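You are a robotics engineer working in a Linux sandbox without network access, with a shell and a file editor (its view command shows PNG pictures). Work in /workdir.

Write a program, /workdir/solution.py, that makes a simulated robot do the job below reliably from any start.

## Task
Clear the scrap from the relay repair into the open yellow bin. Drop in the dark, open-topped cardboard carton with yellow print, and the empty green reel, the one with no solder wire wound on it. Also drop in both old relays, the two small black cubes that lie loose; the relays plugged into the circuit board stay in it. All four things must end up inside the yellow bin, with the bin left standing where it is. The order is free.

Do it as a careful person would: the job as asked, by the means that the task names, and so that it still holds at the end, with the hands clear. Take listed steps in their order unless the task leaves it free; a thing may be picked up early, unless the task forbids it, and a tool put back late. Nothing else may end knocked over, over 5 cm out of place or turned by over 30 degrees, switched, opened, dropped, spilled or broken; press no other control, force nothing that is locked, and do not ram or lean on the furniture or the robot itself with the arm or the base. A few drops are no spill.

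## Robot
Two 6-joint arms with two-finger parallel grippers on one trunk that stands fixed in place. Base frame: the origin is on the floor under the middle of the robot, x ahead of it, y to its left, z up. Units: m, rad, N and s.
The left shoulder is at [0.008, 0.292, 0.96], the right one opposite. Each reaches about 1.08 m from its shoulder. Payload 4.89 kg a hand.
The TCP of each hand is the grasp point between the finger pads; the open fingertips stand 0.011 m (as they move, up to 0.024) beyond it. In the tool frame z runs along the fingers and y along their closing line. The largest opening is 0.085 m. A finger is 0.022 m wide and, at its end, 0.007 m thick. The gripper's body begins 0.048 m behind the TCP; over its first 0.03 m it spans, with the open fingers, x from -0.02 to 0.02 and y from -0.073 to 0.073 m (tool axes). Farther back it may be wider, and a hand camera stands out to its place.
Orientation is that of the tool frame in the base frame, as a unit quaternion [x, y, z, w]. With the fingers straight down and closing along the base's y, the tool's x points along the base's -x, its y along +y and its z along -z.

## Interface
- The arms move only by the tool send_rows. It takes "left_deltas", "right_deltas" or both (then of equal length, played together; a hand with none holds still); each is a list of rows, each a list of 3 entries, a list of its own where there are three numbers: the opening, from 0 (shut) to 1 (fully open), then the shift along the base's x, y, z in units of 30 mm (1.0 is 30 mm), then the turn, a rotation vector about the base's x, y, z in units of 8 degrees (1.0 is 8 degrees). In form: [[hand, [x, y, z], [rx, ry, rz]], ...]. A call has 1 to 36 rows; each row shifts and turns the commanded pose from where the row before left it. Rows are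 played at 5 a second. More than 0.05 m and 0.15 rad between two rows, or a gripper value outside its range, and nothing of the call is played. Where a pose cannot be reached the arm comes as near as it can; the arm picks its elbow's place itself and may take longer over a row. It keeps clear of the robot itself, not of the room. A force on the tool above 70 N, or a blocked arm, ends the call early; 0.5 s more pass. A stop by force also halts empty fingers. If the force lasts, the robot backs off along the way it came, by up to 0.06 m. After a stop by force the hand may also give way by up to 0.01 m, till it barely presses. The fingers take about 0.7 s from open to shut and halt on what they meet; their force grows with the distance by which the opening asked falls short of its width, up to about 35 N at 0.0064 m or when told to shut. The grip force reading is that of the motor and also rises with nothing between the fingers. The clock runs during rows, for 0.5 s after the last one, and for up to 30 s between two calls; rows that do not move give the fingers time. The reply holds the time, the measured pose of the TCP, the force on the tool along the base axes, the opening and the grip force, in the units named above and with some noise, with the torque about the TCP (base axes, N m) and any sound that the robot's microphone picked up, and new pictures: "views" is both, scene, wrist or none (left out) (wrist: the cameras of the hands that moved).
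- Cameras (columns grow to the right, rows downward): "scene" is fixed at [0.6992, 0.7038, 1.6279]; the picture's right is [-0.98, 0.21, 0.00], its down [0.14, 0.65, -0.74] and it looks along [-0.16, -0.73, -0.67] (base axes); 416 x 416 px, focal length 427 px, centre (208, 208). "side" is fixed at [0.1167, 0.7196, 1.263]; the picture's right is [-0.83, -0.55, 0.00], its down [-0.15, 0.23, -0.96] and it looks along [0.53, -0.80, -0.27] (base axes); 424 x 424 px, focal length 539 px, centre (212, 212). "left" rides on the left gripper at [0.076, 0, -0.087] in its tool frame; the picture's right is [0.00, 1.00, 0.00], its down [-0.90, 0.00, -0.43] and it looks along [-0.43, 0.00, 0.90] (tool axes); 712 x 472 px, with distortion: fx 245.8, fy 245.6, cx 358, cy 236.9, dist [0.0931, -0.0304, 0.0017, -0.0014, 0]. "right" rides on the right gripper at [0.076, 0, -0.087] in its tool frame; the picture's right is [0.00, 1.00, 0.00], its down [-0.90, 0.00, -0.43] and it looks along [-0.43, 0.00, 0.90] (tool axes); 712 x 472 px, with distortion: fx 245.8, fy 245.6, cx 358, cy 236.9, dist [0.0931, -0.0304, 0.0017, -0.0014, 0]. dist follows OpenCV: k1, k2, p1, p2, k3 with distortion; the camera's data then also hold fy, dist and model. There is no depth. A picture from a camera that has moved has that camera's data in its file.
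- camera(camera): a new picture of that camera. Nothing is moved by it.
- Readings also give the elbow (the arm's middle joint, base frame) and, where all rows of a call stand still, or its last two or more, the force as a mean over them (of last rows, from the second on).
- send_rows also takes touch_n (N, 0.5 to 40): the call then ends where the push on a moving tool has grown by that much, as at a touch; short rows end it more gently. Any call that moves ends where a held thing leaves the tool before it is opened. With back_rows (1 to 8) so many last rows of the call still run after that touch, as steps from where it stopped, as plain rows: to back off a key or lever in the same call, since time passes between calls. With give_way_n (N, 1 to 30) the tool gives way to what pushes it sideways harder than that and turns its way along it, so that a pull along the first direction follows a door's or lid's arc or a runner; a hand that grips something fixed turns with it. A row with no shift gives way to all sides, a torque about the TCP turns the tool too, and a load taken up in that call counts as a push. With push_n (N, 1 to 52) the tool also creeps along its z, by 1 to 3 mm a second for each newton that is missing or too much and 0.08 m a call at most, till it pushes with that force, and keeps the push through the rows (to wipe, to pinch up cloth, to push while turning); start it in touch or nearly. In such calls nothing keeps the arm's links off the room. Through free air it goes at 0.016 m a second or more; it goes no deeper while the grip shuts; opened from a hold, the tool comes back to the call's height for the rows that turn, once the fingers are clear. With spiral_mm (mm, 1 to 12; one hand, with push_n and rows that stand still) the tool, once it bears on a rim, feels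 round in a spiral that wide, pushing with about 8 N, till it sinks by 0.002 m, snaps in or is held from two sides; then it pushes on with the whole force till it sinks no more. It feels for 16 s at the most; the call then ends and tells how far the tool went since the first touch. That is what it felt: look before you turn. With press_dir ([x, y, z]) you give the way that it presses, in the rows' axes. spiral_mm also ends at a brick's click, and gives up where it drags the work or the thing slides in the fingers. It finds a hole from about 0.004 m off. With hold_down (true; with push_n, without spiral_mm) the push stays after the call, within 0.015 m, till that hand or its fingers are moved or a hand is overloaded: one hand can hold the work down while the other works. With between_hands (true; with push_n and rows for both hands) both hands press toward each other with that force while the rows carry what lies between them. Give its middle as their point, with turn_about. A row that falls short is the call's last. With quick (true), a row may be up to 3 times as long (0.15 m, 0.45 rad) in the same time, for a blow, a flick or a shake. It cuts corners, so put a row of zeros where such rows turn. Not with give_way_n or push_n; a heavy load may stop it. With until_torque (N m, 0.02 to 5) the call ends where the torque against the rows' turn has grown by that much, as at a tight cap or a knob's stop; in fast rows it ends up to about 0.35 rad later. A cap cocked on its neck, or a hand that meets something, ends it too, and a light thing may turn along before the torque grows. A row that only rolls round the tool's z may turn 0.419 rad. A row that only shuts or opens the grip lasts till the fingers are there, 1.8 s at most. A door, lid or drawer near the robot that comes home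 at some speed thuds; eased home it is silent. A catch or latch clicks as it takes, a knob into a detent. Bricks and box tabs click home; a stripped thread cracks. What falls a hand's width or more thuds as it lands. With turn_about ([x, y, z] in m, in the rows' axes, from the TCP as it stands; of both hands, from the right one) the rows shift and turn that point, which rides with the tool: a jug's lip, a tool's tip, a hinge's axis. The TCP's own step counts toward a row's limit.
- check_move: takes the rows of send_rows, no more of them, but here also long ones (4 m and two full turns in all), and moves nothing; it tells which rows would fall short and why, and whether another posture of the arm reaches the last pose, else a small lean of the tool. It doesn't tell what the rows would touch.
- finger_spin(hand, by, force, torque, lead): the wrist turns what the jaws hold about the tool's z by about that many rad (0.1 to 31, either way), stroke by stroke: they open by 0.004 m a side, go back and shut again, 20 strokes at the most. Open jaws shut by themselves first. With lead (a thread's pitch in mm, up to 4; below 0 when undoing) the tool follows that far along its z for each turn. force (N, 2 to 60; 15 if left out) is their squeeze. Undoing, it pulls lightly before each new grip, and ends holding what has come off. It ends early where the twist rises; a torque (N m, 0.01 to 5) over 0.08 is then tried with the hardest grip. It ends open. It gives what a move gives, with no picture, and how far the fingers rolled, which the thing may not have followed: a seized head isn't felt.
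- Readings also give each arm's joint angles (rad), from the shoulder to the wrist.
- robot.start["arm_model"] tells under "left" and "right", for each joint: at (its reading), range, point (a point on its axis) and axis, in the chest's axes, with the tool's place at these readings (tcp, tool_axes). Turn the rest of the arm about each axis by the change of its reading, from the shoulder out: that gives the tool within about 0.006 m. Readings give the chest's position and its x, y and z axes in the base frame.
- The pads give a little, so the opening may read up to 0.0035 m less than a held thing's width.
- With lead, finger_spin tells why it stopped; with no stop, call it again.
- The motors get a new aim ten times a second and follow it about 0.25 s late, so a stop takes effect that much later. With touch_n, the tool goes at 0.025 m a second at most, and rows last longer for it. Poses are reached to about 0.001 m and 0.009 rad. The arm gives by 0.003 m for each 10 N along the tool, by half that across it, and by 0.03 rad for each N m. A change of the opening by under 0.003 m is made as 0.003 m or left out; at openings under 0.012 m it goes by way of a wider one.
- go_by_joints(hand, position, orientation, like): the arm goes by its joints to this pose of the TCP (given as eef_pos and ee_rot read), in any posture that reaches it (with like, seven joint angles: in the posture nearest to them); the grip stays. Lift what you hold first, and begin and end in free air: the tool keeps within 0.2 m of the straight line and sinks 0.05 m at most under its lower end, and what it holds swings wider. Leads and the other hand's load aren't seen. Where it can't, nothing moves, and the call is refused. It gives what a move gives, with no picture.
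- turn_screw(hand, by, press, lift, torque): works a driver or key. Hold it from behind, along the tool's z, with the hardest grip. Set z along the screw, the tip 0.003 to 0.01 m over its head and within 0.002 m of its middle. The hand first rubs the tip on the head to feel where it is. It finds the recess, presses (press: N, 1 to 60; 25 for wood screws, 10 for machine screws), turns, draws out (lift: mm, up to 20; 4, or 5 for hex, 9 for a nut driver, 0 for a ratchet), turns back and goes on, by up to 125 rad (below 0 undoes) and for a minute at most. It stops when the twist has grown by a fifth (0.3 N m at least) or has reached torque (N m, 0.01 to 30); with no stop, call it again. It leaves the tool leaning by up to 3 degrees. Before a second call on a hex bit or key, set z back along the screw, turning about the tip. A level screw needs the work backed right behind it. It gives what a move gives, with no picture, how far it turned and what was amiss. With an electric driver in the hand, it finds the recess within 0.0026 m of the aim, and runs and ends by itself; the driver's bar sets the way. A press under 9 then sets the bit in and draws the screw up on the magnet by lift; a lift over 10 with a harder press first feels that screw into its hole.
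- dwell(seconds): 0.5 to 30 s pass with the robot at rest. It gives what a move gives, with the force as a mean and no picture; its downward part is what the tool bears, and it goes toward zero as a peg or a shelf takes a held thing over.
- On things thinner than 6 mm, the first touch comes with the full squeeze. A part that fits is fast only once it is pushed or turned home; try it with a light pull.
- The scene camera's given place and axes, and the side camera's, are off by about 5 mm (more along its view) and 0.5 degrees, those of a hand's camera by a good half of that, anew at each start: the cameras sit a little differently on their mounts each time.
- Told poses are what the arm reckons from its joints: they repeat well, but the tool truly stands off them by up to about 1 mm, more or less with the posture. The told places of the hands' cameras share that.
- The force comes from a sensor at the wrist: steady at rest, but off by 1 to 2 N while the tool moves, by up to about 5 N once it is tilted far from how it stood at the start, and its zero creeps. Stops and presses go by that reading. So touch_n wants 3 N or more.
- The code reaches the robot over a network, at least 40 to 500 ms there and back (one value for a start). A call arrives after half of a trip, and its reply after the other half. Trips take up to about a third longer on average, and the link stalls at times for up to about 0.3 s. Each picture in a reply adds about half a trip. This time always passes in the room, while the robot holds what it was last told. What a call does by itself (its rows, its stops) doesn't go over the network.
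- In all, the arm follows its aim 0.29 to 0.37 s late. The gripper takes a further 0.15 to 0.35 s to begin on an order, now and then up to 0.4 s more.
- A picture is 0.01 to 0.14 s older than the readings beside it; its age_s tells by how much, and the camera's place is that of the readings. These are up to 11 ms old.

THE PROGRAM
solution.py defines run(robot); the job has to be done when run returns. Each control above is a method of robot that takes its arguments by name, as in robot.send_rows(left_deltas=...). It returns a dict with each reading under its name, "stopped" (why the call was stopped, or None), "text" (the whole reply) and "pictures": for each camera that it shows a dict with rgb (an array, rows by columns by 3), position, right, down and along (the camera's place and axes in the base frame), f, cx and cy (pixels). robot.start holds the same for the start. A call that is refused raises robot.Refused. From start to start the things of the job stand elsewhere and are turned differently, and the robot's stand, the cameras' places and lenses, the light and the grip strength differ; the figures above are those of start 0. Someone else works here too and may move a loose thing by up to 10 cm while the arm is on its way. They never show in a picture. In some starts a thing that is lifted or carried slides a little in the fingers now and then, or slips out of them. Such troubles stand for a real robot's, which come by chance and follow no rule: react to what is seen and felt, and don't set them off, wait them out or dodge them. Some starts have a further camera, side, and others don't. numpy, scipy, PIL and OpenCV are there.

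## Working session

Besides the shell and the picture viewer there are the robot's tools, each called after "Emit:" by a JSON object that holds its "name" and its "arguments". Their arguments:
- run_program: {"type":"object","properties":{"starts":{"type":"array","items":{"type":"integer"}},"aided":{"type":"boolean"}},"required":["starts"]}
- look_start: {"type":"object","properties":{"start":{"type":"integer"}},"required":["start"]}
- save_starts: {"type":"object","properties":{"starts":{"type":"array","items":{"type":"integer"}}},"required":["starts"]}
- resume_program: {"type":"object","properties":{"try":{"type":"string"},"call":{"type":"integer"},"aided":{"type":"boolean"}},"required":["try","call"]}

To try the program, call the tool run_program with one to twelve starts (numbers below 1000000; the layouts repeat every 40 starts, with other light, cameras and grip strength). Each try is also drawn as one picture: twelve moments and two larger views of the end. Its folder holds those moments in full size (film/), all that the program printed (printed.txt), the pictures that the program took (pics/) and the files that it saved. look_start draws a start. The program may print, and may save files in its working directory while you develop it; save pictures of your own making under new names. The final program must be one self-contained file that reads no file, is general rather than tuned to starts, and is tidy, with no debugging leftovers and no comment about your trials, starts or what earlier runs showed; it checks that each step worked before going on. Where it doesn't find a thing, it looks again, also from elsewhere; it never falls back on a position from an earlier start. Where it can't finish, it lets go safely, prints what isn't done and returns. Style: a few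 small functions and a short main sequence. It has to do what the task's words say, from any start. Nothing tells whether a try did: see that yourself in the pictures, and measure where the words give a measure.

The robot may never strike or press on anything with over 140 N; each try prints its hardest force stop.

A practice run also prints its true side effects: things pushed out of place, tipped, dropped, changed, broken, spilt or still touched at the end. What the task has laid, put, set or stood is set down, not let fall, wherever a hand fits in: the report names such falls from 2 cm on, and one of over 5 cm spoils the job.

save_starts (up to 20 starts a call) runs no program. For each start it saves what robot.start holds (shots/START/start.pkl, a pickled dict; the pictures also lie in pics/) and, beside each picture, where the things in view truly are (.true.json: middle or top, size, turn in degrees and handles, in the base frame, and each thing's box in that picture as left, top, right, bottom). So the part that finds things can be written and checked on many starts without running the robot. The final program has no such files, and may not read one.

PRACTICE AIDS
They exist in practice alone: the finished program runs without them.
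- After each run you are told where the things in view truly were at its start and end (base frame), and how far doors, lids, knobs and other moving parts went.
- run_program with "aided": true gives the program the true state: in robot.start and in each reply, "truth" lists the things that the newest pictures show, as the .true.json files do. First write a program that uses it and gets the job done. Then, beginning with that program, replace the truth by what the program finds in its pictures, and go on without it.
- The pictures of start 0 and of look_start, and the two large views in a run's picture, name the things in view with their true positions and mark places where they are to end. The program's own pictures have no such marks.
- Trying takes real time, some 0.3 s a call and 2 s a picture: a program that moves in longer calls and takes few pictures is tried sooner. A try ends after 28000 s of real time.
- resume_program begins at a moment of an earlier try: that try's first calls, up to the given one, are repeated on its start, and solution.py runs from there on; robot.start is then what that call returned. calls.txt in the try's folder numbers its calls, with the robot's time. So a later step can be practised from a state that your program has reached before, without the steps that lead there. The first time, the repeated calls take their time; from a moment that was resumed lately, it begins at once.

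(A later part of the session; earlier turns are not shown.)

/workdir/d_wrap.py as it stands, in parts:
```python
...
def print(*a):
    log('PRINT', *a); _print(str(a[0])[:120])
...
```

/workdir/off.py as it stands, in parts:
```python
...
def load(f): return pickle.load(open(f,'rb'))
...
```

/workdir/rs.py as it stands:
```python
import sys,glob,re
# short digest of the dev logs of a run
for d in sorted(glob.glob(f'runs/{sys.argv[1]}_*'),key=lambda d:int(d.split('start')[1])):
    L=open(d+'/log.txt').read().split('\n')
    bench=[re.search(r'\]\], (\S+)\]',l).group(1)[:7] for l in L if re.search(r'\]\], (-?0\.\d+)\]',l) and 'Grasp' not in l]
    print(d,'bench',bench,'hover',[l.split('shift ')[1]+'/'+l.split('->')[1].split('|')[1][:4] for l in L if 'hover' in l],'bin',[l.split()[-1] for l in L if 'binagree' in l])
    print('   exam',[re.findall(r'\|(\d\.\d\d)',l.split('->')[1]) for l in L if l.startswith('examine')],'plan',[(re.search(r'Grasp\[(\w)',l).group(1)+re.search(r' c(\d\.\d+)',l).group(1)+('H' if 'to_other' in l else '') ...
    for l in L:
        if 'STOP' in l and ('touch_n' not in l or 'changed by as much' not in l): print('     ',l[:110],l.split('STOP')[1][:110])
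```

Emit:
{"name": "run_program", "arguments": {"starts": [25,8,124,125,127,131,132,133,134,136,137,138]}}

```text
start 25: the program ran to its end; ended at 402 s after 155 calls; force stops 0; side effects: none; picture: runs/010_start25/film.png
truly, at the start (base frame, m): box of wood screws middle [0.619, -0.37, 0.876], turned -17.0 degrees; scrap parts bin middle [0.683, 0.364, 0.9], turned -106.0 degrees; empty reel middle [0.72, -0.055, 0.862], turned 114.0 degrees; old relay middle [0.894, -0.004, 0.861], turned 15.0 degrees; old relay middle [0.916, -0.002, 0.861], turned -135.0 degrees
truly, at the end (base frame, m): box of wood screws middle [0.692, 0.364, 0.892], turned -19.0 degrees; scrap parts bin middle [0.683, 0.364, 0.9], turned -106.0 degrees; empty reel middle [0.628, 0.382, 0.865], turned 55.0 degrees; old relay middle [0.622, 0.35, 0.862], turned 53.0 degrees; old relay middle [0.616, 0.42, 0.862], turned -130.0 degrees
truly, parts that move: test key slides from 0 (shut) to 2 (open) mm: -0 at the start, -0 to -0 on the way, -0 at the end; cover flap turns from 0 (shut) to 110 (open) degrees: -0 at the start, -0 to -0 on the way, -0 at the end; black tweezers leg turns from 0 (shut) to 2 (open) degrees: -0 at the start, -0 to -0 on the way, -0 at the end; key ring turns from -70 (shut) to 70 (open) degrees: -0 at the start, -0 to -0 on the way, -0 at the end; preheater power key slides from 0 (shut) to 2 (open) mm: -0 at the start, -0 to -0 on the way, -0 at the end; preheater dial turns from 0 (shut) to 240 (open) degrees: 0 at the start, 0 to 0 on the way, 0 at the end
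All four things are in the bin.

start 8: the program ran to its end; ended at 406 s after 170 calls; force stops 0; side effects: none; picture: runs/010_start8/film.png
truly, at the start (base frame, m): box of wood screws middle [0.712, -0.212, 0.876], turned 36.0 degrees; scrap parts bin middle [0.673, 0.135, 0.9], turned 176.0 degrees; empty reel middle [0.744, -0.014, 0.862], turned -136.0 degrees; old relay middle [0.894, -0.054, 0.861], turned 15.0 degrees; old relay middle [0.916, -0.052, 0.861], turned -135.0 degrees
truly, at the end (base frame, m): box of wood screws middle [0.672, 0.132, 0.893], turned -96.0 degrees; scrap parts bin middle [0.673, 0.135, 0.9], turned 176.0 degrees; empty reel middle [0.678, 0.19, 0.867], turned -119.0 degrees; old relay middle [0.708, 0.18, 0.862], turned 162.0 degrees; old relay middle [0.647, 0.199, 0.862], turned -84.0 degrees
truly, parts that move: test key slides from 0 (shut) to 2 (open) mm: -0 at the start, -0 to -0 on the way, -0 at the end; cover flap turns from 0 (shut) to 110 (open) degrees: -0 at the start, -0 to -0 on the way, -0 at the end; black tweezers leg turns from 0 (shut) to 2 (open) degrees: -0 at the start, -0 to -0 on the way, -0 at the end; key ring turns from -70 (shut) to 70 (open) degrees: -0 at the start, -0 to -0 on the way, -0 at the end
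Setback: the right arm did not arrive: stopped in row 21 (right hand): the held thing left the tool; the commanded pose 
All four things are in the bin.

start 124: the program ran to its end; ended at 348 s after 154 calls; force stops 0; side effects: none; picture: runs/010_start124/film.png
truly, at the start (base frame, m): box of wood screws middle [0.589, -0.174, 0.876], turned -109.0 degrees; scrap parts bin middle [0.527, 0.211, 0.9], turned -75.0 degrees; empty reel middle [0.688, -0.205, 0.862], turned 145.0 degrees; old relay middle [0.794, -0.054, 0.861], turned 15.0 degrees; old relay middle [0.816, -0.052, 0.861], turned -135.0 degrees; red test clip middle [0.762, -0.278, 0.858], turned -90.0 degrees
truly, at the end (base frame, m): box of wood screws middle [0.53, 0.218, 0.894], turned -166.0 degrees; scrap parts bin middle [0.527, 0.211, 0.9], turned -75.0 degrees; empty reel middle [0.478, 0.22, 0.865], turned 57.0 degrees; old relay middle [0.475, 0.182, 0.862], turned 72.0 degrees; old relay middle [0.452, 0.231, 0.862], turned 5.0 degrees
truly, parts that move: test key slides from 0 (shut) to 2 (open) mm: -0 at the start, -0 to -0 on the way, -0 at the end; meter dial turns from 0 (shut) to 120 (open) degrees: 0 at the start, 0 to 0 on the way, 0 at the end; volt dial turns from 0 (shut) to 270 (open) degrees: 0 at the start, 0 to 0 on the way, 0 at the end; key ring turns from -70 (shut) to 70 (open) degrees: -0 at the start, -0 to -0 on the way, -0 at the end; black tweezers leg turns from 0 (shut) to 2 (open) degrees: -0 at the start, -0 to -0 on the way, -0 at the end; cover flap turns from 0 (shut) to 110 (open) degrees: -0 at the start, -0 to -0 on the way, -0 at the end; preheater power key slides from 0 (shut) to 2 (open) mm: -0 at the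 start, -0 to -0 on the way, -0 at the end; station power key slides from 0 (shut) to 2 (open) mm: -0 at the start, -0 to -0 on the way, -0 at the end
All four things are in the bin.

start 125: the program ran to its end; ended at 323 s after 151 calls; force stops 0; side effects: none; picture: runs/010_start125/film.png
truly, at the start (base frame, m): box of wood screws middle [0.568, -0.334, 0.876], turned 67.0 degrees; scrap parts bin middle [0.645, 0.126, 0.9], turned 131.0 degrees; empty reel middle [0.594, -0.068, 0.862], turned 52.0 degrees; old relay middle [0.844, -0.004, 0.861], turned 15.0 degrees; old relay middle [0.866, -0.002, 0.861], turned -135.0 degrees; red test clip middle [0.812, -0.228, 0.858], turned -90.0 degrees
truly, at the end (base frame, m): box of wood screws middle [0.641, 0.122, 0.894], turned 42.0 degrees; scrap parts bin middle [0.645, 0.126, 0.9], turned 131.0 degrees; empty reel middle [0.681, 0.159, 0.865], turned 55.0 degrees; old relay middle [0.715, 0.152, 0.862], turned -99.0 degrees; old relay middle [0.669, 0.189, 0.862], turned -127.0 degrees
truly, parts that move: test key slides from 0 (shut) to 2 (open) mm: -0 at the start, -0 to -0 on the way, -0 at the end; meter dial turns from 0 (shut) to 120 (open) degrees: 0 at the start, 0 to 0 on the way, 0 at the end; black tweezers leg turns from 0 (shut) to 2 (open) degrees: -0 at the start, -0 to -0 on the way, -0 at the end; cover flap turns from 0 (shut) to 110 (open) degrees: -0 at the start, -0 to -0 on the way, -0 at the end; key ring turns from -70 (shut) to 70 (open) degrees: -0 at the start, -0 to -0 on the way, -0 at the end
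All four things are in the bin.

start 127: the program ran to its end; ended at 338 s after 156 calls; force stops 0; side effects: none; picture: runs/010_start127/film.png
truly, at the start (base frame, m): box of wood screws middle [0.561, -0.298, 0.876], turned 30.0 degrees; scrap parts bin middle [0.671, 0.267, 0.9], turned -13.0 degrees; empty reel middle [0.737, 0.067, 0.862], turned -74.0 degrees; old relay middle [0.844, -0.053, 0.861], turned 15.0 degrees; old relay middle [0.866, -0.051, 0.861], turned -135.0 degrees
truly, at the end (base frame, m): box of wood screws middle [0.674, 0.274, 0.891], turned 75.0 degrees; scrap parts bin middle [0.671, 0.267, 0.9], turned -13.0 degrees; empty reel middle [0.669, 0.196, 0.865], turned -90.0 degrees; old relay middle [0.645, 0.23, 0.862], turned 56.0 degrees; old relay middle [0.7, 0.217, 0.862], turned 161.0 degrees
truly, parts that move: test key slides from 0 (shut) to 2 (open) mm: -0 at the start, -0 to -0 on the way, -0 at the end; meter dial turns from 0 (shut) to 120 (open) degrees: 0 at the start, 0 to 0 on the way, 0 at the end; key ring turns from -70 (shut) to 70 (open) degrees: -0 at the start, -0 to -0 on the way, -0 at the end; cover flap turns from 0 (shut) to 110 (open) degrees: -0 at the start, -0 to -0 on the way, -0 at the end; black tweezers leg turns from 0 (shut) to 2 (open) degrees: -0 at the start, -0 to -0 on the way, -0 at the end
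All four things are in the bin.

start 131: the program ran to its end; ended at 356 s after 152 calls; force stops 0; side effects: none; picture: runs/010_start131/film.png
truly, at the start (base frame, m): box of wood screws middle [0.612, -0.42, 0.876], turned -173.0 degrees; scrap parts bin middle [0.705, 0.177, 0.9], turned 179.0 degrees; empty reel middle [0.697, -0.04, 0.862], turned -46.0 degrees; old relay middle [0.844, -0.004, 0.861], turned 15.0 degrees; old relay middle [0.866, -0.002, 0.861], turned -135.0 degrees
truly, at the end (base frame, m): box of wood screws middle [0.704, 0.175, 0.892], turned -92.0 degrees; scrap parts bin middle [0.705, 0.177, 0.9], turned 179.0 degrees; empty reel middle [0.705, 0.243, 0.865], turned -45.0 degrees; old relay middle [0.735, 0.239, 0.862], turned 157.0 degrees; old relay middle [0.674, 0.237, 0.862], turned -70.0 degrees
truly, parts that move: test key slides from 0 (shut) to 2 (open) mm: -0 at the start, -0 to -0 on the way, -0 at the end; meter dial turns from 0 (shut) to 120 (open) degrees: 0 at the start, 0 to 0 on the way, 0 at the end; black tweezers leg turns from 0 (shut) to 2 (open) degrees: -0 at the start, -0 to -0 on the way, -0 at the end; cover flap turns from 0 (shut) to 110 (open) degrees: -0 at the start, -0 to -0 on the way, -0 at the end; key ring turns from -70 (shut) to 70 (open) degrees: -0 at the start, -0 to -0 on the way, -0 at the end; station power key slides from 0 (shut) to 2 (open) mm: -0 at the start, -0 to -0 on the way, -0 at the end
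All four things are in the bin.

start 132: the program ran to its end; ended at 329 s after 154 calls; force stops 0; side effects: none; picture: runs/010_start132/film.png
truly, at the start (base frame, m): box of wood screws middle [0.681, -0.303, 0.876], turned 0.0 degrees; scrap parts bin middle [0.662, 0.261, 0.9], turned 1.0 degrees; empty reel middle [0.503, 0.089, 0.862], turned -87.0 degrees; old relay middle [0.794, -0.003, 0.861], turned 15.0 degrees; old relay middle [0.816, -0.001, 0.861], turned -135.0 degrees
truly, at the end (base frame, m): box of wood screws middle [0.662, 0.267, 0.894], turned 89.0 degrees; scrap parts bin middle [0.662, 0.261, 0.9], turned 1.0 degrees; empty reel middle [0.695, 0.218, 0.865], turned -68.0 degrees; old relay middle [0.643, 0.215, 0.862], turned 66.0 degrees; old relay middle [0.689, 0.186, 0.862], turned -145.0 degrees
truly, parts that move: test key slides from 0 (shut) to 2 (open) mm: -0 at the start, -0 to -0 on the way, -0 at the end; meter dial turns from 0 (shut) to 120 (open) degrees: 0 at the start, 0 to 0 on the way, 0 at the end; volt dial turns from 0 (shut) to 270 (open) degrees: 0 at the start, 0 to 0 on the way, 0 at the end; black tweezers leg turns from 0 (shut) to 2 (open) degrees: -0 at the start, -0 to -0 on the way, -0 at the end; key ring turns from -70 (shut) to 70 (open) degrees: -0 at the start, -0 to -0 on the way, -0 at the end; station power key slides from 0 (shut) to 2 (open) mm: -0 at the start, -0 to -0 on the way, -0 at the end; heat dial turns from 0 (shut) to 270 (open) degrees: 108 at the start, 108 to 108 on the way, 108 at the end; cover flap turns from 0 (shut) to 110 (open) degrees: -0 at the start, -0 to -0 on the way, -0 at the end
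All four things are in the bin.

start 133: the program ran to its end; ended at 387 s after 170 calls; force stops 0; side effects: none; picture: runs/010_start133/film.png
truly, at the start (base frame, m): box of wood screws middle [0.598, -0.372, 0.876], turned -86.0 degrees; scrap parts bin middle [0.57, 0.376, 0.9], turned 141.0 degrees; empty reel middle [0.572, 0.16, 0.862], turned -79.0 degrees; old relay middle [0.794, 0.047, 0.861], turned 15.0 degrees; old relay middle [0.816, 0.049, 0.861], turned -135.0 degrees; new relay middle [0.786, 0.147, 0.863], turned -96.0 degrees
truly, at the end (base frame, m): box of wood screws middle [0.56, 0.362, 0.893], turned -129.0 degrees; scrap parts bin middle [0.57, 0.376, 0.9], turned 141.0 degrees; empty reel middle [0.596, 0.404, 0.865], turned -84.0 degrees; old relay middle [0.627, 0.404, 0.862], turned -124.0 degrees; old relay middle [0.579, 0.437, 0.862], turned 63.0 degrees
truly, parts that move: test key slides from 0 (shut) to 2 (open) mm: -0 at the start, -0 to -0 on the way, -0 at the end; meter dial turns from 0 (shut) to 120 (open) degrees: 0 at the start, 0 to 0 on the way, 0 at the end; volt dial turns from 0 (shut) to 270 (open) degrees: 0 at the start, 0 to 0 on the way, 0 at the end; black tweezers leg turns from 0 (shut) to 2 (open) degrees: -0 at the start, -0 to -0 on the way, -0 at the end; spray button slides from 0 (shut) to 3 (open) mm: -0 at the start, -0 to -0 on the way, -0 at the end; key ring turns from -70 (shut) to 70 (open) degrees: -0 at the start, -0 to -0 on the way, -0 at the end; cover flap turns from 0 (shut) to 110 (open) degrees: -0 at the start, -0 to -0 on the way, -0 at the end; station power key slides from 0 (shut) to 2 (open) mm: -0 at the start, -0 to -0 on the way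, -0 at the end
Setback: the carton no longer lies where it was seen.
All four things are in the bin.

start 134: the program ran to its end; ended at 318 s after 148 calls; force stops 0; side effects: none; picture: runs/010_start134/film.png
truly, at the start (base frame, m): box of wood screws middle [0.583, -0.024, 0.876], turned 49.0 degrees; scrap parts bin middle [0.648, 0.31, 0.9], turned -10.0 degrees; empty reel middle [0.583, 0.161, 0.862], turned -55.0 degrees; old relay middle [0.794, 0.047, 0.861], turned 15.0 degrees; old relay middle [0.816, 0.049, 0.861], turned -135.0 degrees
truly, at the end (base frame, m): box of wood screws middle [0.648, 0.315, 0.894], turned 78.0 degrees; scrap parts bin middle [0.648, 0.31, 0.9], turned -10.0 degrees; empty reel middle [0.639, 0.264, 0.865], turned -15.0 degrees; old relay middle [0.667, 0.245, 0.862], turned -111.0 degrees; old relay middle [0.611, 0.24, 0.862], turned 83.0 degrees
truly, parts that move: test key slides from 0 (shut) to 2 (open) mm: -0 at the start, -0 to -0 on the way, -0 at the end; meter dial turns from 0 (shut) to 120 (open) degrees: 0 at the start, 0 to 0 on the way, 0 at the end; volt dial turns from 0 (shut) to 270 (open) degrees: 0 at the start, 0 to 0 on the way, 0 at the end; black tweezers leg turns from 0 (shut) to 2 (open) degrees: -0 at the start, -0 to -0 on the way, -0 at the end; spray button slides from 0 (shut) to 3 (open) mm: -0 at the start, -0 to -0 on the way, -0 at the end; key ring turns from -70 (shut) to 70 (open) degrees: -0 at the start, -0 to -0 on the way, -0 at the end; cover flap turns from 0 (shut) to 110 (open) degrees: -0 at the start, -0 to -0 on the way, -0 at the end; station power key slides from 0 (shut) to 2 (open) mm: -0 at the start, -0 to -0 on the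 way, -0 at the end
All four things are in the bin.

start 136: the program ran to its end; ended at 394 s after 169 calls; force stops 0; side effects: none; picture: runs/010_start136/film.png
truly, at the start (base frame, m): box of wood screws middle [0.501, -0.286, 0.876], turned 10.0 degrees; scrap parts bin middle [0.637, 0.082, 0.9], turned -17.0 degrees; empty reel middle [0.695, -0.232, 0.862], turned 99.0 degrees; old relay middle [0.794, -0.054, 0.861], turned 15.0 degrees; old relay middle [0.816, -0.052, 0.861], turned -135.0 degrees; red test clip middle [0.762, -0.278, 0.858], turned -90.0 degrees
truly, at the end (base frame, m): box of wood screws middle [0.634, 0.087, 0.892], turned 72.0 degrees; scrap parts bin middle [0.637, 0.082, 0.9], turned -17.0 degrees; empty reel middle [0.6, 0.031, 0.865], turned 87.0 degrees; old relay middle [0.637, 0.023, 0.862], turned 171.0 degrees; old relay middle [0.57, 0.021, 0.862], turned -30.0 degrees
truly, parts that move: test key slides from 0 (shut) to 2 (open) mm: -0 at the start, -0 to -0 on the way, -0 at the end; meter dial turns from 0 (shut) to 120 (open) degrees: 0 at the start, 0 to 0 on the way, 0 at the end; volt dial turns from 0 (shut) to 270 (open) degrees: 0 at the start, 0 to 0 on the way, 0 at the end; key ring turns from -70 (shut) to 70 (open) degrees: -0 at the start, -0 to -0 on the way, -0 at the end; black tweezers leg turns from 0 (shut) to 2 (open) degrees: -0 at the start, -0 to -0 on the way, -0 at the end; cover flap turns from 0 (shut) to 110 (open) degrees: -0 at the start, -0 to -0 on the way, -0 at the end; preheater power key slides from 0 (shut) to 2 (open) mm: -0 at the start, -0 to -0 on the way, -0 at the end; station power key slides from 0 (shut) to 2 (open) mm: -0 at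 the start, -0 to -0 on the way, -0 at the end
Setback: the carton no longer lies where it was seen.
All four things are in the bin.

start 137: the program ran to its end; ended at 358 s after 169 calls; force stops 0; side effects: none; picture: runs/010_start137/film.png
truly, at the start (base frame, m): box of wood screws middle [0.501, -0.144, 0.876], turned 155.0 degrees; scrap parts bin middle [0.538, 0.173, 0.9], turned 103.0 degrees; empty reel middle [0.674, -0.233, 0.862], turned -82.0 degrees; old relay middle [0.794, -0.003, 0.861], turned 15.0 degrees; old relay middle [0.816, -0.001, 0.861], turned -135.0 degrees
truly, at the end (base frame, m): box of wood screws middle [0.531, 0.171, 0.895], turned -168.0 degrees; scrap parts bin middle [0.538, 0.173, 0.9], turned 103.0 degrees; empty reel middle [0.578, 0.183, 0.865], turned -157.0 degrees; old relay middle [0.611, 0.164, 0.862], turned -140.0 degrees; old relay middle [0.589, 0.215, 0.862], turned 14.0 degrees
truly, parts that move: test key slides from 0 (shut) to 2 (open) mm: -0 at the start, -0 to -0 on the way, -0 at the end; meter dial turns from 0 (shut) to 120 (open) degrees: 0 at the start, 0 to 0 on the way, 0 at the end; volt dial turns from 0 (shut) to 270 (open) degrees: 0 at the start, 0 to 0 on the way, 0 at the end; black tweezers leg turns from 0 (shut) to 2 (open) degrees: -0 at the start, -0 to -0 on the way, -0 at the end; station power key slides from 0 (shut) to 2 (open) mm: -0 at the start, -0 to -0 on the way, -0 at the end; heat dial turns from 0 (shut) to 270 (open) degrees: 108 at the start, 108 to 108 on the way, 108 at the end; cover flap turns from 0 (shut) to 110 (open) degrees: -0 at the start, -0 to -0 on the way, -0 at the end; key ring turns from -70 (shut) to 70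 (open) degrees: -0 at the start, -0 to -0 on the way, -0 at the end
Setback: the carton no longer lies where it was seen.
All four things are in the bin.

start 138: the program ran to its end; ended at 397 s after 155 calls; force stops 0; side effects: none; picture: runs/010_start138/film.png
truly, at the start (base frame, m): box of wood screws middle [0.567, -0.111, 0.876], turned 66.0 degrees; scrap parts bin middle [0.623, 0.389, 0.9], turned -162.0 degrees; empty reel middle [0.752, -0.117, 0.862], turned -157.0 degrees; old relay middle [0.844, 0.046, 0.861], turned 15.0 degrees; old relay middle [0.866, 0.048, 0.861], turned -135.0 degrees
truly, at the end (base frame, m): box of wood screws middle [0.623, 0.378, 0.894], turned 109.0 degrees; scrap parts bin middle [0.623, 0.389, 0.9], turned -162.0 degrees; empty reel middle [0.609, 0.427, 0.865], turned -112.0 degrees; old relay middle [0.62, 0.458, 0.862], turned -147.0 degrees; old relay middle [0.575, 0.435, 0.862], turned 22.0 degrees
truly, parts that move: test key slides from 0 (shut) to 2 (open) mm: -0 at the start, -0 to -0 on the way, -0 at the end; meter dial turns from 0 (shut) to 120 (open) degrees: 0 at the start, 0 to 0 on the way, 0 at the end; black tweezers leg turns from 0 (shut) to 2 (open) degrees: -0 at the start, -0 to -0 on the way, -0 at the end; cover flap turns from 0 (shut) to 110 (open) degrees: -0 at the start, -0 to -0 on the way, -0 at the end; station power key slides from 0 (shut) to 2 (open) mm: -0 at the start, -0 to -0 on the way, -0 at the end; key ring turns from -70 (shut) to 70 (open) degrees: -0 at the start, -0 to -0 on the way, -0 at the end; preheater power key slides from 0 (shut) to 2 (open) mm: -0 at the start, -0 to -0 on the way, -0 at the end; preheater dial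 turns from 0 (shut) to 240 (open) degrees: 0 at the start, 0 to 0 on the way, 0 at the end
All four things are in the bin.
```

```bash
cd /workdir; python rs.py 010; grep -h setdown runs/010_*/log.txt | awk '{a[$2]=a[$2]" "$4} END{for(k in a) print k, a[k]}'; python -c "
import json;d=json.load(open('shots/0/pics/000_scene.true.json'));print(json.dumps(d)[:1800])" 2>&1 | cut -c1-1900
```

```text
runs/010_start8 bench ['-0.0099'] hover ['2.4/0.87', '0.0/0.90', '1.6/0.92', '3.2/0.91', '0.0/0.93'] bin ['0.89', '0.97', '0.97', '0.97', '0.83', '0.98', '0.84', '0.97']
   exam [['0.91', '0.91'], ['0.86'], ['0.92'], ['0.91'], ['0.93']] plan ['r0.058', 'r0.011', 'l0.000', 'r0.005', 'r0.002']
        send right 28 {} [ 0.71   0.002  0.193 -0.341  0.067  0.19 ] w 0.0 F [-1.4, -0.1, -0.6] STOP stopped in row   stopped in row 21 (right hand): the held thing left the tool; the commanded pose is now the measured one
runs/010_start25 bench ['-0.0116'] hover ['1.2/0.91', '3.4/0.86', '0.0/0.90', '5.8/0.82'] bin ['0.9', '0.97', '0.96', '0.96', '0.92', '0.96', '0.9', '0.96']
   exam [['0.86', '0.86'], ['0.84'], ['0.91'], ['0.89']] plan ['r0.088', 'l0.058', 'l0.000', 'l0.031']
runs/010_start124 bench ['-0.0116'] hover ['0.0/0.88', '1.7/0.90', '0.0/0.95', '0.0/0.92'] bin ['0.87', '0.97', '0.91', '0.97', '0.84', '0.96', '0.8', '0.98']
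   exam [['0.90', '0.90'], ['0.86'], ['0.93'], ['0.93']] plan ['r0.060', 'r0.005', 'r0.000', 'l0.001']
runs/010_start125 bench ['-0.0126'] hover ['0.7/0.85', '0.7/0.88', '1.6/0.92', '4.5/0.89'] bin ['0.9', '0.98', '0.93', '0.97', '0.86', '0.98', '0.86', '0.98']
   exam [['0.89', '0.89'], ['0.87'], ['0.95'], ['0.93']] plan ['l0.053', 'r0.010', 'l0.000', 'r0.001']
runs/010_start127 bench ['-0.0122'] hover ['1.8/0.87', '1.8/0.88', '0.0/0.95', '0.0/0.84'] bin ['0.88', '0.97', '0.89', '0.97', '0.92', '0.97', '0.88', '0.97']
   exam [['0.89', '0.89'], ['0.87'], ['0.95'], ['0.93']] plan ['r0.056', 'r0.009', 'l0.000', 'l0.000']
runs/010_start131 bench ['-0.0099'] hover ['2.6/0.85', '1.0/0.89', '0.0/0.93', '4.5/0.91'] bin ['0.89', '0.97', '0.97', '0.97', '0.8', '0.97', '0.81', '0.97']
   exam [['0.87', '0.87'], ['0.85'], ['0.93'], ['0.90']] plan ['l0.054', 'r0.010', 'l0.000', 'r0.006']
runs/010_start132 bench ['-0.0110'] hover ['0.0/0.87', '1.8/0.91', '0.0/0.92', '3.2/0.88'] bin ['0.97', '0.98', '0.88', '0.98', '0.95', '0.98', '0.83', '0.98']
   exam [['0.89', '0.89'], ['0.86'], ['0.94'], ['0.88']] plan ['l0.054', 'r0.017', 'l0.000', 'l0.015']
runs/010_start133 bench ['-0.0107'] hover ['1.8/0.90', '1.0/0.87', '1.6/0.88', '27.2/0.48', '3.2/0.91'] bin ['0.95', '0.96', '0.92', '0.97', '0.92', '0.96', '0.88', '0.96']
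   exam [['0.88', '0.88'], ['0.83'], ['0.90'], ['0.92'], ['0.91']] plan ['l0.065', 'l0.045', 'l0.000', 'r0.000', 'r0.000']
runs/010_start134 bench ['-0.0111'] hover ['1.7/0.90', '1.0/0.80', '0.0/0.91', '4.5/0.90'] bin ['0.97', '0.97', '0.91', '0.98', '0.84', '0.98', '0.85', '0.98']
   exam [['0.87', '0.87'], ['0.80'], ['0.90'], ['0.93']] plan ['l0.066', 'l0.043', 'l0.002', 'l0.000']
runs/010_start136 bench ['-0.0101'] hover ['0.7/0.89', '2.5/0.90', '0.0/0.91', '27.2/0.53', '0.0/0.93'] bin ['0.88', '0.97', '0.9', '0.95', '0.87', '0.95', '0.82', '0.97']
   exam [['0.88', '0.88'], ['0.83'], ['0.91'], ['0.94'], ['0.90']] plan ['l0.043', 'r0.005', 'r0.000', 'l0.001', 'l0.002']
runs/010_start137 bench ['-0.0091'] hover ['1.7/0.88', '1.2/0.89', '0.0/0.92', '27.2/0.44', '3.2/0.89'] bin ['0.93', '0.98', '0.91', '0.97', '0.92', '0.97', '0.87', '0.97']
   exam [['0.89', '0.89'], ['0.86'], ['0.90'], ['0.92'], ['0.89']] plan ['l0.042', 'r0.009', 'r0.000', 'r0.003', 'r0.004']
runs/010_start138 bench ['-0.0109'] hover ['1.4/0.86', '1.7/0.91', '2.4/0.92', '3.2/0.90'] bin ['0.87', '0.97', '0.98', '0.97', '0.8', '0.97', '0.86', '0.97']
   exam [['0.90', '0.90'], ['0.88'], ['0.91'], ['0.93']] plan ['l0.068', 'l0.016', 'l0.000', 'l0.000']
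relay  -1 6 1 1 0 0 0 -1 0 0 0 1 0 0 1 0 1 0 -1 0 1 0 5 0
carton  22 26 22 22 22 5 23 23 23 20 13 25
reel  13 16 15 0 6 1 0 11 16 16 13 0
{"time_s": 0.0, "things": [{"name": "box of wood screws", "centre": [0.701, -0.47, 0.876], "size": [0.112, 0.072, 0.052], "yaw": 173.0, "tilt": 0, "foot_top_z": [0.85, 0.902], "box": [110, 133, 145, 160]}, {"name": "scrap parts bin", "centre": [0.625, 0.296, 0.9], "size": [0.12, 0.188, 0.1], "yaw": 122.0, "tilt": 0, "foot_top_z": [0.85, 0.95], "handles": [[0.703, 0.345, 0.902]], "box": [140, 289, 258, 416]}, {"name": "empty reel", "centre": [0.742, -0.186, 0.862], "size": [0.041, 0.041, 0.024], "yaw": -34.0, "tilt": 0, "foot_top_z": [0.85, 0.873], "box": [114, 201, 130, 217]}, {"name": "old relay", "centre": [0.844, -0.004, 0.861], "size": [0.017, 0.017, 0.017], "yaw": 15.0, "tilt": 90, "foot_top_z": [0.853, 0.87], "box": [79, 261, 89, 271]}, {"name": "old relay", "centre": [0.866, -0.002, 0.861], "size": [0.017, 0.017, 0.017], "yaw": -135.0, "tilt": 90, "foot_top_z": [0.853, 0.87], "box": [70, 262, 80, 272]}]}
```

View /workdir/runs/010_start131/film.png

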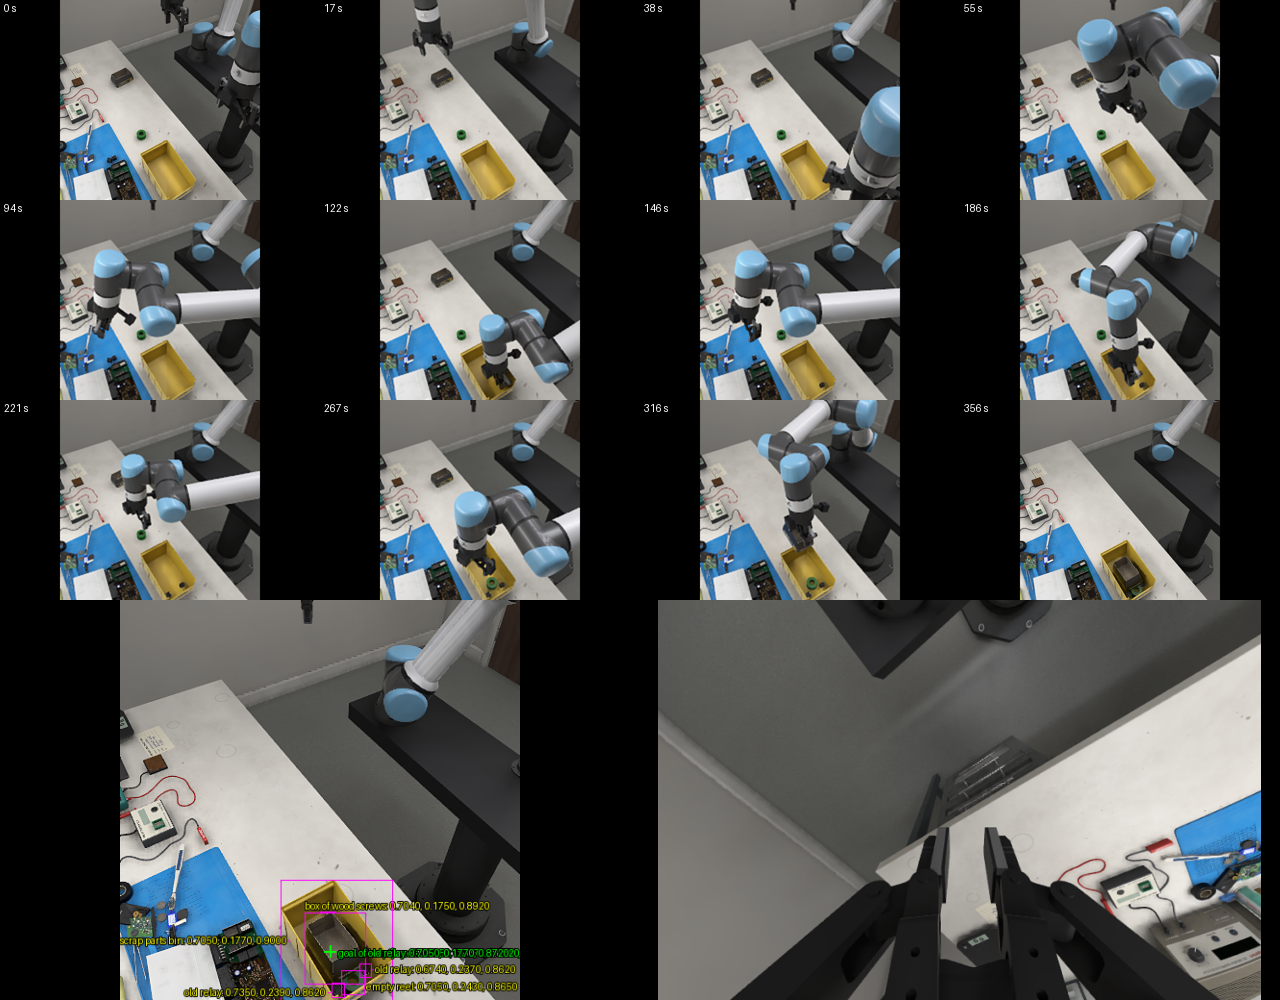

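Emit:
{"name": "run_program", "arguments": {"starts": [139,140,141,142,143,144,146,147,148,149,150,151]}}

```text
start 139: the program ran to its end; ended at 388 s after 170 calls; force stops 0; side effects: none; picture: runs/011_start139/film.png
truly, at the start (base frame, m): box of wood screws middle [0.656, -0.145, 0.876], turned -84.0 degrees; scrap parts bin middle [0.555, 0.149, 0.9], turned 149.0 degrees; empty reel middle [0.473, -0.119, 0.862], turned -96.0 degrees; old relay middle [0.794, -0.004, 0.861], turned 15.0 degrees; old relay middle [0.816, -0.002, 0.861], turned -135.0 degrees; red test clip middle [0.762, -0.228, 0.858], turned -90.0 degrees
truly, at the end (base frame, m): box of wood screws middle [0.547, 0.144, 0.893], turned -122.0 degrees; scrap parts bin middle [0.555, 0.149, 0.9], turned 149.0 degrees; empty reel middle [0.579, 0.191, 0.865], turned -83.0 degrees; old relay middle [0.613, 0.208, 0.862], turned -177.0 degrees; old relay middle [0.559, 0.213, 0.862], turned -40.0 degrees
truly, parts that move: test key slides from 0 (shut) to 2 (open) mm: -0 at the start, -0 to -0 on the way, -0 at the end; meter dial turns from 0 (shut) to 120 (open) degrees: 0 at the start, 0 to 0 on the way, 0 at the end; volt dial turns from 0 (shut) to 270 (open) degrees: 0 at the start, 0 to 0 on the way, 0 at the end; black tweezers leg turns from 0 (shut) to 2 (open) degrees: -0 at the start, -0 to -0 on the way, -0 at the end; station power key slides from 0 (shut) to 2 (open) mm: -0 at the start, -0 to -0 on the way, -0 at the end; heat dial turns from 0 (shut) to 270 (open) degrees: 108 at the start, 108 to 108 on the way, 108 at the end; cover flap turns from 0 (shut) to 110 (open) degrees: -0 at the start, -0 to -0 on the way, -0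 at the end; key ring turns from -70 (shut) to 70 (open) degrees: -0 at the start, -0 to -0 on the way, -0 at the end
Setback: the carton no longer lies where it was seen.
All four things are in the bin.

start 140: the program ran to its end; ended at 344 s after 151 calls; force stops 0; side effects: none; picture: runs/011_start140/film.png
truly, at the start (base frame, m): box of wood screws middle [0.66, -0.146, 0.876], turned -108.0 degrees; scrap parts bin middle [0.6, 0.144, 0.9], turned -63.0 degrees; empty reel middle [0.567, -0.071, 0.862], turned 146.0 degrees; old relay middle [0.844, -0.004, 0.861], turned 15.0 degrees; old relay middle [0.866, -0.002, 0.861], turned -135.0 degrees
truly, at the end (base frame, m): box of wood screws middle [0.606, 0.148, 0.894], turned -153.0 degrees; scrap parts bin middle [0.6, 0.144, 0.9], turned -63.0 degrees; empty reel middle [0.56, 0.125, 0.865], turned 133.0 degrees; old relay middle [0.52, 0.131, 0.862], turned 65.0 degrees; old relay middle [0.563, 0.091, 0.862], turned -114.0 degrees
truly, parts that move: test key slides from 0 (shut) to 2 (open) mm: -0 at the start, -0 to -0 on the way, -0 at the end; meter dial turns from 0 (shut) to 120 (open) degrees: 0 at the start, 0 to 0 on the way, 0 at the end; black tweezers leg turns from 0 (shut) to 2 (open) degrees: -0 at the start, -0 to -0 on the way, -0 at the end; cover flap turns from 0 (shut) to 110 (open) degrees: -0 at the start, -0 to -0 on the way, -0 at the end; key ring turns from -70 (shut) to 70 (open) degrees: -0 at the start, -0 to -0 on the way, -0 at the end
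All four things are in the bin.

start 141: the program ran to its end; ended at 376 s after 169 calls; force stops 0; side effects: none; picture: runs/011_start141/film.png
truly, at the start (base frame, m): box of wood screws middle [0.614, -0.266, 0.876], turned 27.0 degrees; scrap parts bin middle [0.595, 0.165, 0.9], turned 5.0 degrees; empty reel middle [0.639, -0.096, 0.862], turned -37.0 degrees; old relay middle [0.794, -0.003, 0.861], turned 15.0 degrees; old relay middle [0.816, -0.001, 0.861], turned -135.0 degrees; red test clip middle [0.762, -0.228, 0.858], turned -90.0 degrees
truly, at the end (base frame, m): box of wood screws middle [0.595, 0.168, 0.891], turned 93.0 degrees; scrap parts bin middle [0.595, 0.165, 0.9], turned 5.0 degrees; empty reel middle [0.596, 0.095, 0.865], turned -42.0 degrees; old relay middle [0.633, 0.088, 0.862], turned -86.0 degrees; old relay middle [0.562, 0.096, 0.862], turned -34.0 degrees
truly, parts that move: test key slides from 0 (shut) to 2 (open) mm: -0 at the start, -0 to -0 on the way, -0 at the end; meter dial turns from 0 (shut) to 120 (open) degrees: 0 at the start, 0 to 0 on the way, 0 at the end; volt dial turns from 0 (shut) to 270 (open) degrees: 0 at the start, 0 to 0 on the way, 0 at the end; black tweezers leg turns from 0 (shut) to 2 (open) degrees: -0 at the start, -0 to -0 on the way, -0 at the end; key ring turns from -70 (shut) to 70 (open) degrees: -0 at the start, -0 to -0 on the way, -0 at the end; station power key slides from 0 (shut) to 2 (open) mm: -0 at the start, -0 to -0 on the way, -0 at the end; heat dial turns from 0 (shut) to 270 (open) degrees: 108 at the start, 108 to 108 on the way, 108 at the end; cover flap turns from 0 (shut) to 110 (open) degrees: -0 at the start, -0 to -0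 on the way, -0 at the end
Setback: the reel no longer lies where it was seen.
All four things are in the bin.

start 142: the program ran to its end; ended at 391 s after 159 calls; force stops 0; side effects: none; picture: runs/011_start142/film.png
truly, at the start (base frame, m): box of wood screws middle [0.663, -0.191, 0.876], turned -104.0 degrees; scrap parts bin middle [0.627, 0.264, 0.9], turned -112.0 degrees; empty reel middle [0.76, -0.16, 0.862], turned -3.0 degrees; old relay middle [0.894, 0.047, 0.861], turned 15.0 degrees; old relay middle [0.916, 0.049, 0.861], turned -135.0 degrees
truly, at the end (base frame, m): box of wood screws middle [0.63, 0.262, 0.895], turned -22.0 degrees; scrap parts bin middle [0.627, 0.264, 0.9], turned -112.0 degrees; empty reel middle [0.585, 0.283, 0.865], turned 44.0 degrees; old relay middle [0.585, 0.316, 0.862], turned 172.0 degrees; old relay middle [0.556, 0.277, 0.862], turned -90.0 degrees
truly, parts that move: test key slides from 0 (shut) to 2 (open) mm: -0 at the start, -0 to -0 on the way, -0 at the end; cover flap turns from 0 (shut) to 110 (open) degrees: -0 at the start, -0 to -0 on the way, -0 at the end; black tweezers leg turns from 0 (shut) to 2 (open) degrees: -0 at the start, -0 to -0 on the way, -0 at the end; key ring turns from -70 (shut) to 70 (open) degrees: -0 at the start, -0 to -0 on the way, -0 at the end
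All four things are in the bin.

start 143: the program ran to its end; ended at 355 s after 155 calls; force stops 0; side effects: none; picture: runs/011_start143/film.png
truly, at the start (base frame, m): box of wood screws middle [0.636, -0.236, 0.876], turned 84.0 degrees; scrap parts bin middle [0.73, 0.277, 0.9], turned 91.0 degrees; empty reel middle [0.764, -0.017, 0.862], turned 155.0 degrees; old relay middle [0.894, -0.003, 0.861], turned 15.0 degrees; old relay middle [0.916, -0.001, 0.861], turned -135.0 degrees
truly, at the end (base frame, m): box of wood screws middle [0.727, 0.28, 0.892], turned 1.0 degrees; scrap parts bin middle [0.73, 0.277, 0.9], turned 91.0 degrees; empty reel middle [0.791, 0.261, 0.865], turned 77.0 degrees; old relay middle [0.779, 0.306, 0.862], turned 82.0 degrees; old relay middle [0.8, 0.32, 0.862], turned -121.0 degrees
truly, parts that move: test key slides from 0 (shut) to 2 (open) mm: -0 at the start, -0 to -0 on the way, -0 at the end; cover flap turns from 0 (shut) to 110 (open) degrees: -0 at the start, -0 to -0 on the way, -0 at the end; black tweezers leg turns from 0 (shut) to 2 (open) degrees: -0 at the start, -0 to -0 on the way, -0 at the end; key ring turns from -70 (shut) to 70 (open) degrees: -0 at the start, -0 to -0 on the way, -0 at the end
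All four things are in the bin.

start 144: the program ran to its end; ended at 433 s after 174 calls; force stops 0; side effects: none; picture: runs/011_start144/film.png
truly, at the start (base frame, m): box of wood screws middle [0.631, -0.383, 0.876], turned 87.0 degrees; scrap parts bin middle [0.626, 0.272, 0.9], turned 123.0 degrees; empty reel middle [0.584, 0.065, 0.862], turned -57.0 degrees; old relay middle [0.844, -0.004, 0.861], turned 15.0 degrees; old relay middle [0.866, -0.002, 0.861], turned -135.0 degrees
truly, at the end (base frame, m): box of wood screws middle [0.62, 0.271, 0.893], turned 33.0 degrees; scrap parts bin middle [0.626, 0.272, 0.9], turned 123.0 degrees; empty reel middle [0.665, 0.305, 0.865], turned 18.0 degrees; old relay middle [0.703, 0.294, 0.862], turned 165.0 degrees; old relay middle [0.661, 0.342, 0.862], turned -86.0 degrees
truly, parts that move: test key slides from 0 (shut) to 2 (open) mm: -0 at the start, -0 to -0 on the way, -0 at the end; meter dial turns from 0 (shut) to 120 (open) degrees: 0 at the start, 0 to 0 on the way, 0 at the end; black tweezers leg turns from 0 (shut) to 2 (open) degrees: -0 at the start, -0 to -0 on the way, -0 at the end; cover flap turns from 0 (shut) to 110 (open) degrees: -0 at the start, -0 to -0 on the way, -0 at the end; key ring turns from -70 (shut) to 70 (open) degrees: -0 at the start, -0 to -0 on the way, -0 at the end
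Setback: the reel no longer lies where it was seen.
All four things are in the bin.

start 146: the program ran to its end; ended at 354 s after 171 calls; force stops 0; side effects: none; picture: runs/011_start146/film.png
truly, at the start (base frame, m): box of wood screws middle [0.635, -0.372, 0.876], turned 12.0 degrees; scrap parts bin middle [0.563, 0.395, 0.9], turned 20.0 degrees; empty reel middle [0.532, 0.185, 0.862], turned 48.0 degrees; old relay middle [0.844, 0.046, 0.861], turned 15.0 degrees; old relay middle [0.866, 0.048, 0.861], turned -135.0 degrees
truly, at the end (base frame, m): box of wood screws middle [0.562, 0.404, 0.893], turned 105.0 degrees; scrap parts bin middle [0.563, 0.395, 0.9], turned 20.0 degrees; empty reel middle [0.578, 0.347, 0.865], turned 60.0 degrees; old relay middle [0.608, 0.349, 0.862], turned 121.0 degrees; old relay middle [0.57, 0.317, 0.862], turned -64.0 degrees
truly, parts that move: test key slides from 0 (shut) to 2 (open) mm: -0 at the start, -0 to -0 on the way, -0 at the end; meter dial turns from 0 (shut) to 120 (open) degrees: 0 at the start, 0 to 0 on the way, 0 at the end; black tweezers leg turns from 0 (shut) to 2 (open) degrees: -0 at the start, -0 to -0 on the way, -0 at the end; key ring turns from -70 (shut) to 70 (open) degrees: -0 at the start, -0 to -0 on the way, -0 at the end; cover flap turns from 0 (shut) to 110 (open) degrees: -0 at the start, -0 to -0 on the way, -0 at the end; station power key slides from 0 (shut) to 2 (open) mm: -0 at the start, -0 to -0 on the way, -0 at the end; preheater power key slides from 0 (shut) to 2 (open) mm: -0 at the start, -0 to -0 on the way, -0 at the end
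Setback: the reel no longer lies where it was seen.
All four things are in the bin.

start 147: the program ran to its end; ended at 436 s after 173 calls; force stops 0; side effects: none; picture: runs/011_start147/film.png
truly, at the start (base frame, m): box of wood screws middle [0.705, -0.218, 0.876], turned 55.0 degrees; scrap parts bin middle [0.592, 0.216, 0.9], turned -54.0 degrees; empty reel middle [0.525, -0.185, 0.862], turned 143.0 degrees; old relay middle [0.844, -0.004, 0.861], turned 15.0 degrees; old relay middle [0.866, -0.002, 0.861], turned -135.0 degrees
truly, at the end (base frame, m): box of wood screws middle [0.596, 0.219, 0.894], turned 35.0 degrees; scrap parts bin middle [0.592, 0.216, 0.9], turned -53.0 degrees; empty reel middle [0.552, 0.188, 0.865], turned 139.0 degrees; old relay middle [0.51, 0.196, 0.862], turned 76.0 degrees; old relay middle [0.561, 0.157, 0.862], turned -104.0 degrees
truly, parts that move: test key slides from 0 (shut) to 2 (open) mm: -0 at the start, -0 to -0 on the way, -0 at the end; meter dial turns from 0 (shut) to 120 (open) degrees: 0 at the start, 0 to 0 on the way, 0 at the end; black tweezers leg turns from 0 (shut) to 2 (open) degrees: -0 at the start, -0 to -0 on the way, -0 at the end; cover flap turns from 0 (shut) to 110 (open) degrees: -0 at the start, -0 to -0 on the way, -0 at the end; key ring turns from -70 (shut) to 70 (open) degrees: -0 at the start, -0 to -0 on the way, -0 at the end
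Setback: the carton no longer lies where it was seen.
All four things are in the bin.

start 148: the program ran to its end; ended at 377 s after 173 calls; force stops 0; side effects: none; picture: runs/011_start148/film.png
truly, at the start (base frame, m): box of wood screws middle [0.63, -0.442, 0.876], turned -80.0 degrees; scrap parts bin middle [0.588, 0.262, 0.9], turned -74.0 degrees; empty reel middle [0.655, -0.054, 0.862], turned 133.0 degrees; old relay middle [0.844, -0.004, 0.861], turned 15.0 degrees; old relay middle [0.866, -0.002, 0.861], turned -135.0 degrees
truly, at the end (base frame, m): box of wood screws middle [0.592, 0.264, 0.893], turned 15.0 degrees; scrap parts bin middle [0.588, 0.262, 0.9], turned -74.0 degrees; empty reel middle [0.536, 0.247, 0.869], turned 107.0 degrees; old relay middle [0.525, 0.277, 0.862], turned 63.0 degrees; old relay middle [0.542, 0.215, 0.862], turned -115.0 degrees
truly, parts that move: test key slides from 0 (shut) to 2 (open) mm: -0 at the start, -0 to -0 on the way, -0 at the end; meter dial turns from 0 (shut) to 120 (open) degrees: 0 at the start, 0 to 0 on the way, 0 at the end; black tweezers leg turns from 0 (shut) to 2 (open) degrees: -0 at the start, -0 to -0 on the way, -0 at the end; cover flap turns from 0 (shut) to 110 (open) degrees: -0 at the start, -0 to -0 on the way, -0 at the end; key ring turns from -70 (shut) to 70 (open) degrees: -0 at the start, -0 to -0 on the way, -0 at the end
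Setback: the carton no longer lies where it was seen.
All four things are in the bin.

start 149: the program ran to its end; ended at 366 s after 153 calls; force stops 0; side effects: none; picture: runs/011_start149/film.png
truly, at the start (base frame, m): box of wood screws middle [0.583, -0.291, 0.876], turned -150.0 degrees; scrap parts bin middle [0.587, 0.408, 0.9], turned -178.0 degrees; empty reel middle [0.579, -0.08, 0.862], turned 92.0 degrees; old relay middle [0.844, 0.046, 0.861], turned 15.0 degrees; old relay middle [0.866, 0.048, 0.861], turned -135.0 degrees
truly, at the end (base frame, m): box of wood screws middle [0.588, 0.408, 0.892], turned -91.0 degrees; scrap parts bin middle [0.587, 0.408, 0.9], turned -178.0 degrees; empty reel middle [0.589, 0.477, 0.865], turned -106.0 degrees; old relay middle [0.622, 0.479, 0.862], turned 41.0 degrees; old relay middle [0.555, 0.466, 0.862], turned -100.0 degrees
truly, parts that move: test key slides from 0 (shut) to 2 (open) mm: -0 at the start, -0 to -0 on the way, -0 at the end; meter dial turns from 0 (shut) to 120 (open) degrees: 0 at the start, 0 to 0 on the way, 0 at the end; black tweezers leg turns from 0 (shut) to 2 (open) degrees: -0 at the start, -0 to -0 on the way, -0 at the end; cover flap turns from 0 (shut) to 110 (open) degrees: -0 at the start, -0 to -0 on the way, -0 at the end; key ring turns from -70 (shut) to 70 (open) degrees: -0 at the start, -0 to -0 on the way, -0 at the end; preheater dial turns from 0 (shut) to 240 (open) degrees: 0 at the start, 0 to 0 on the way, 0 at the end; preheater power key slides from 0 (shut) to 2 (open) mm: -0 at the start, -0 to -0 on the way, -0 at the end
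Setback: the left arm did not arrive: stopped in row 30 (left hand): the held thing left the tool; the commanded pose is
All four things are in the bin.

start 150: the program ran to its end; ended at 392 s after 154 calls; force stops 0; side effects: none; picture: runs/011_start150/film.png
truly, at the start (base frame, m): box of wood screws middle [0.661, -0.163, 0.876], turned -120.0 degrees; scrap parts bin middle [0.662, 0.41, 0.9], turned 97.0 degrees; empty reel middle [0.537, -0.199, 0.862], turned 132.0 degrees; old relay middle [0.844, -0.004, 0.861], turned 15.0 degrees; old relay middle [0.866, -0.002, 0.861], turned -135.0 degrees
truly, at the end (base frame, m): box of wood screws middle [0.657, 0.41, 0.897], turned -175.0 degrees; scrap parts bin middle [0.662, 0.41, 0.9], turned 97.0 degrees; empty reel middle [0.697, 0.409, 0.865], turned 90.0 degrees; old relay middle [0.72, 0.432, 0.862], turned -75.0 degrees; old relay middle [0.725, 0.394, 0.862], turned -173.0 degrees
truly, parts that move: test key slides from 0 (shut) to 2 (open) mm: -0 at the start, -0 to -0 on the way, -0 at the end; meter dial turns from 0 (shut) to 120 (open) degrees: 0 at the start, 0 to 0 on the way, 0 at the end; black tweezers leg turns from 0 (shut) to 2 (open) degrees: -0 at the start, -0 to -0 on the way, -0 at the end; cover flap turns from 0 (shut) to 110 (open) degrees: -0 at the start, -0 to -0 on the way, -0 at the end; key ring turns from -70 (shut) to 70 (open) degrees: -0 at the start, -0 to -0 on the way, -0 at the end; heat dial turns from 0 (shut) to 270 (open) degrees: 108 at the start, 108 to 108 on the way, 108 at the end; station power key slides from 0 (shut) to 2 (open) mm: -0 at the start, -0 to -0 on the way, -0 at the end; preheater power key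 slides from 0 (shut) to 2 (open) mm: -0 at the start, -0 to -0 on the way, -0 at the end
All four things are in the bin.

start 151: the program ran to its end; ended at 429 s after 177 calls; force stops 0; side effects: none; picture: runs/011_start151/film.png
truly, at the start (base frame, m): box of wood screws middle [0.583, -0.204, 0.876], turned 119.0 degrees; scrap parts bin middle [0.619, 0.245, 0.9], turned -40.0 degrees; empty reel middle [0.68, 0.001, 0.862], turned 70.0 degrees; old relay middle [0.844, -0.004, 0.861], turned 15.0 degrees; old relay middle [0.866, -0.002, 0.861], turned -135.0 degrees; red test clip middle [0.812, -0.228, 0.858], turned -90.0 degrees
truly, at the end (base frame, m): box of wood screws middle [0.624, 0.249, 0.892], turned 49.0 degrees; scrap parts bin middle [0.619, 0.245, 0.9], turned -40.0 degrees; empty reel middle [0.579, 0.204, 0.865], turned 58.0 degrees; old relay middle [0.595, 0.164, 0.862], turned 16.0 degrees; old relay middle [0.537, 0.215, 0.862], turned 149.0 degrees
truly, parts that move: test key slides from 0 (shut) to 2 (open) mm: -0 at the start, -0 to -0 on the way, -0 at the end; meter dial turns from 0 (shut) to 120 (open) degrees: 0 at the start, 0 to 0 on the way, 0 at the end; key ring turns from -70 (shut) to 70 (open) degrees: -0 at the start, -0 to -0 on the way, -0 at the end; cover flap turns from 0 (shut) to 110 (open) degrees: -0 at the start, -0 to -0 on the way, -0 at the end; black tweezers leg turns from 0 (shut) to 2 (open) degrees: -0 at the start, -0 to -0 on the way, -0 at the end; station power key slides from 0 (shut) to 2 (open) mm: -0 at the start, -0 to -0 on the way, -0 at the end; heat dial turns from 0 (shut) to 270 (open) degrees: 108 at the start, 108 to 108 on the way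, 108 at the end
Setback: the carton no longer lies where it was seen.
All four things are in the bin.
```

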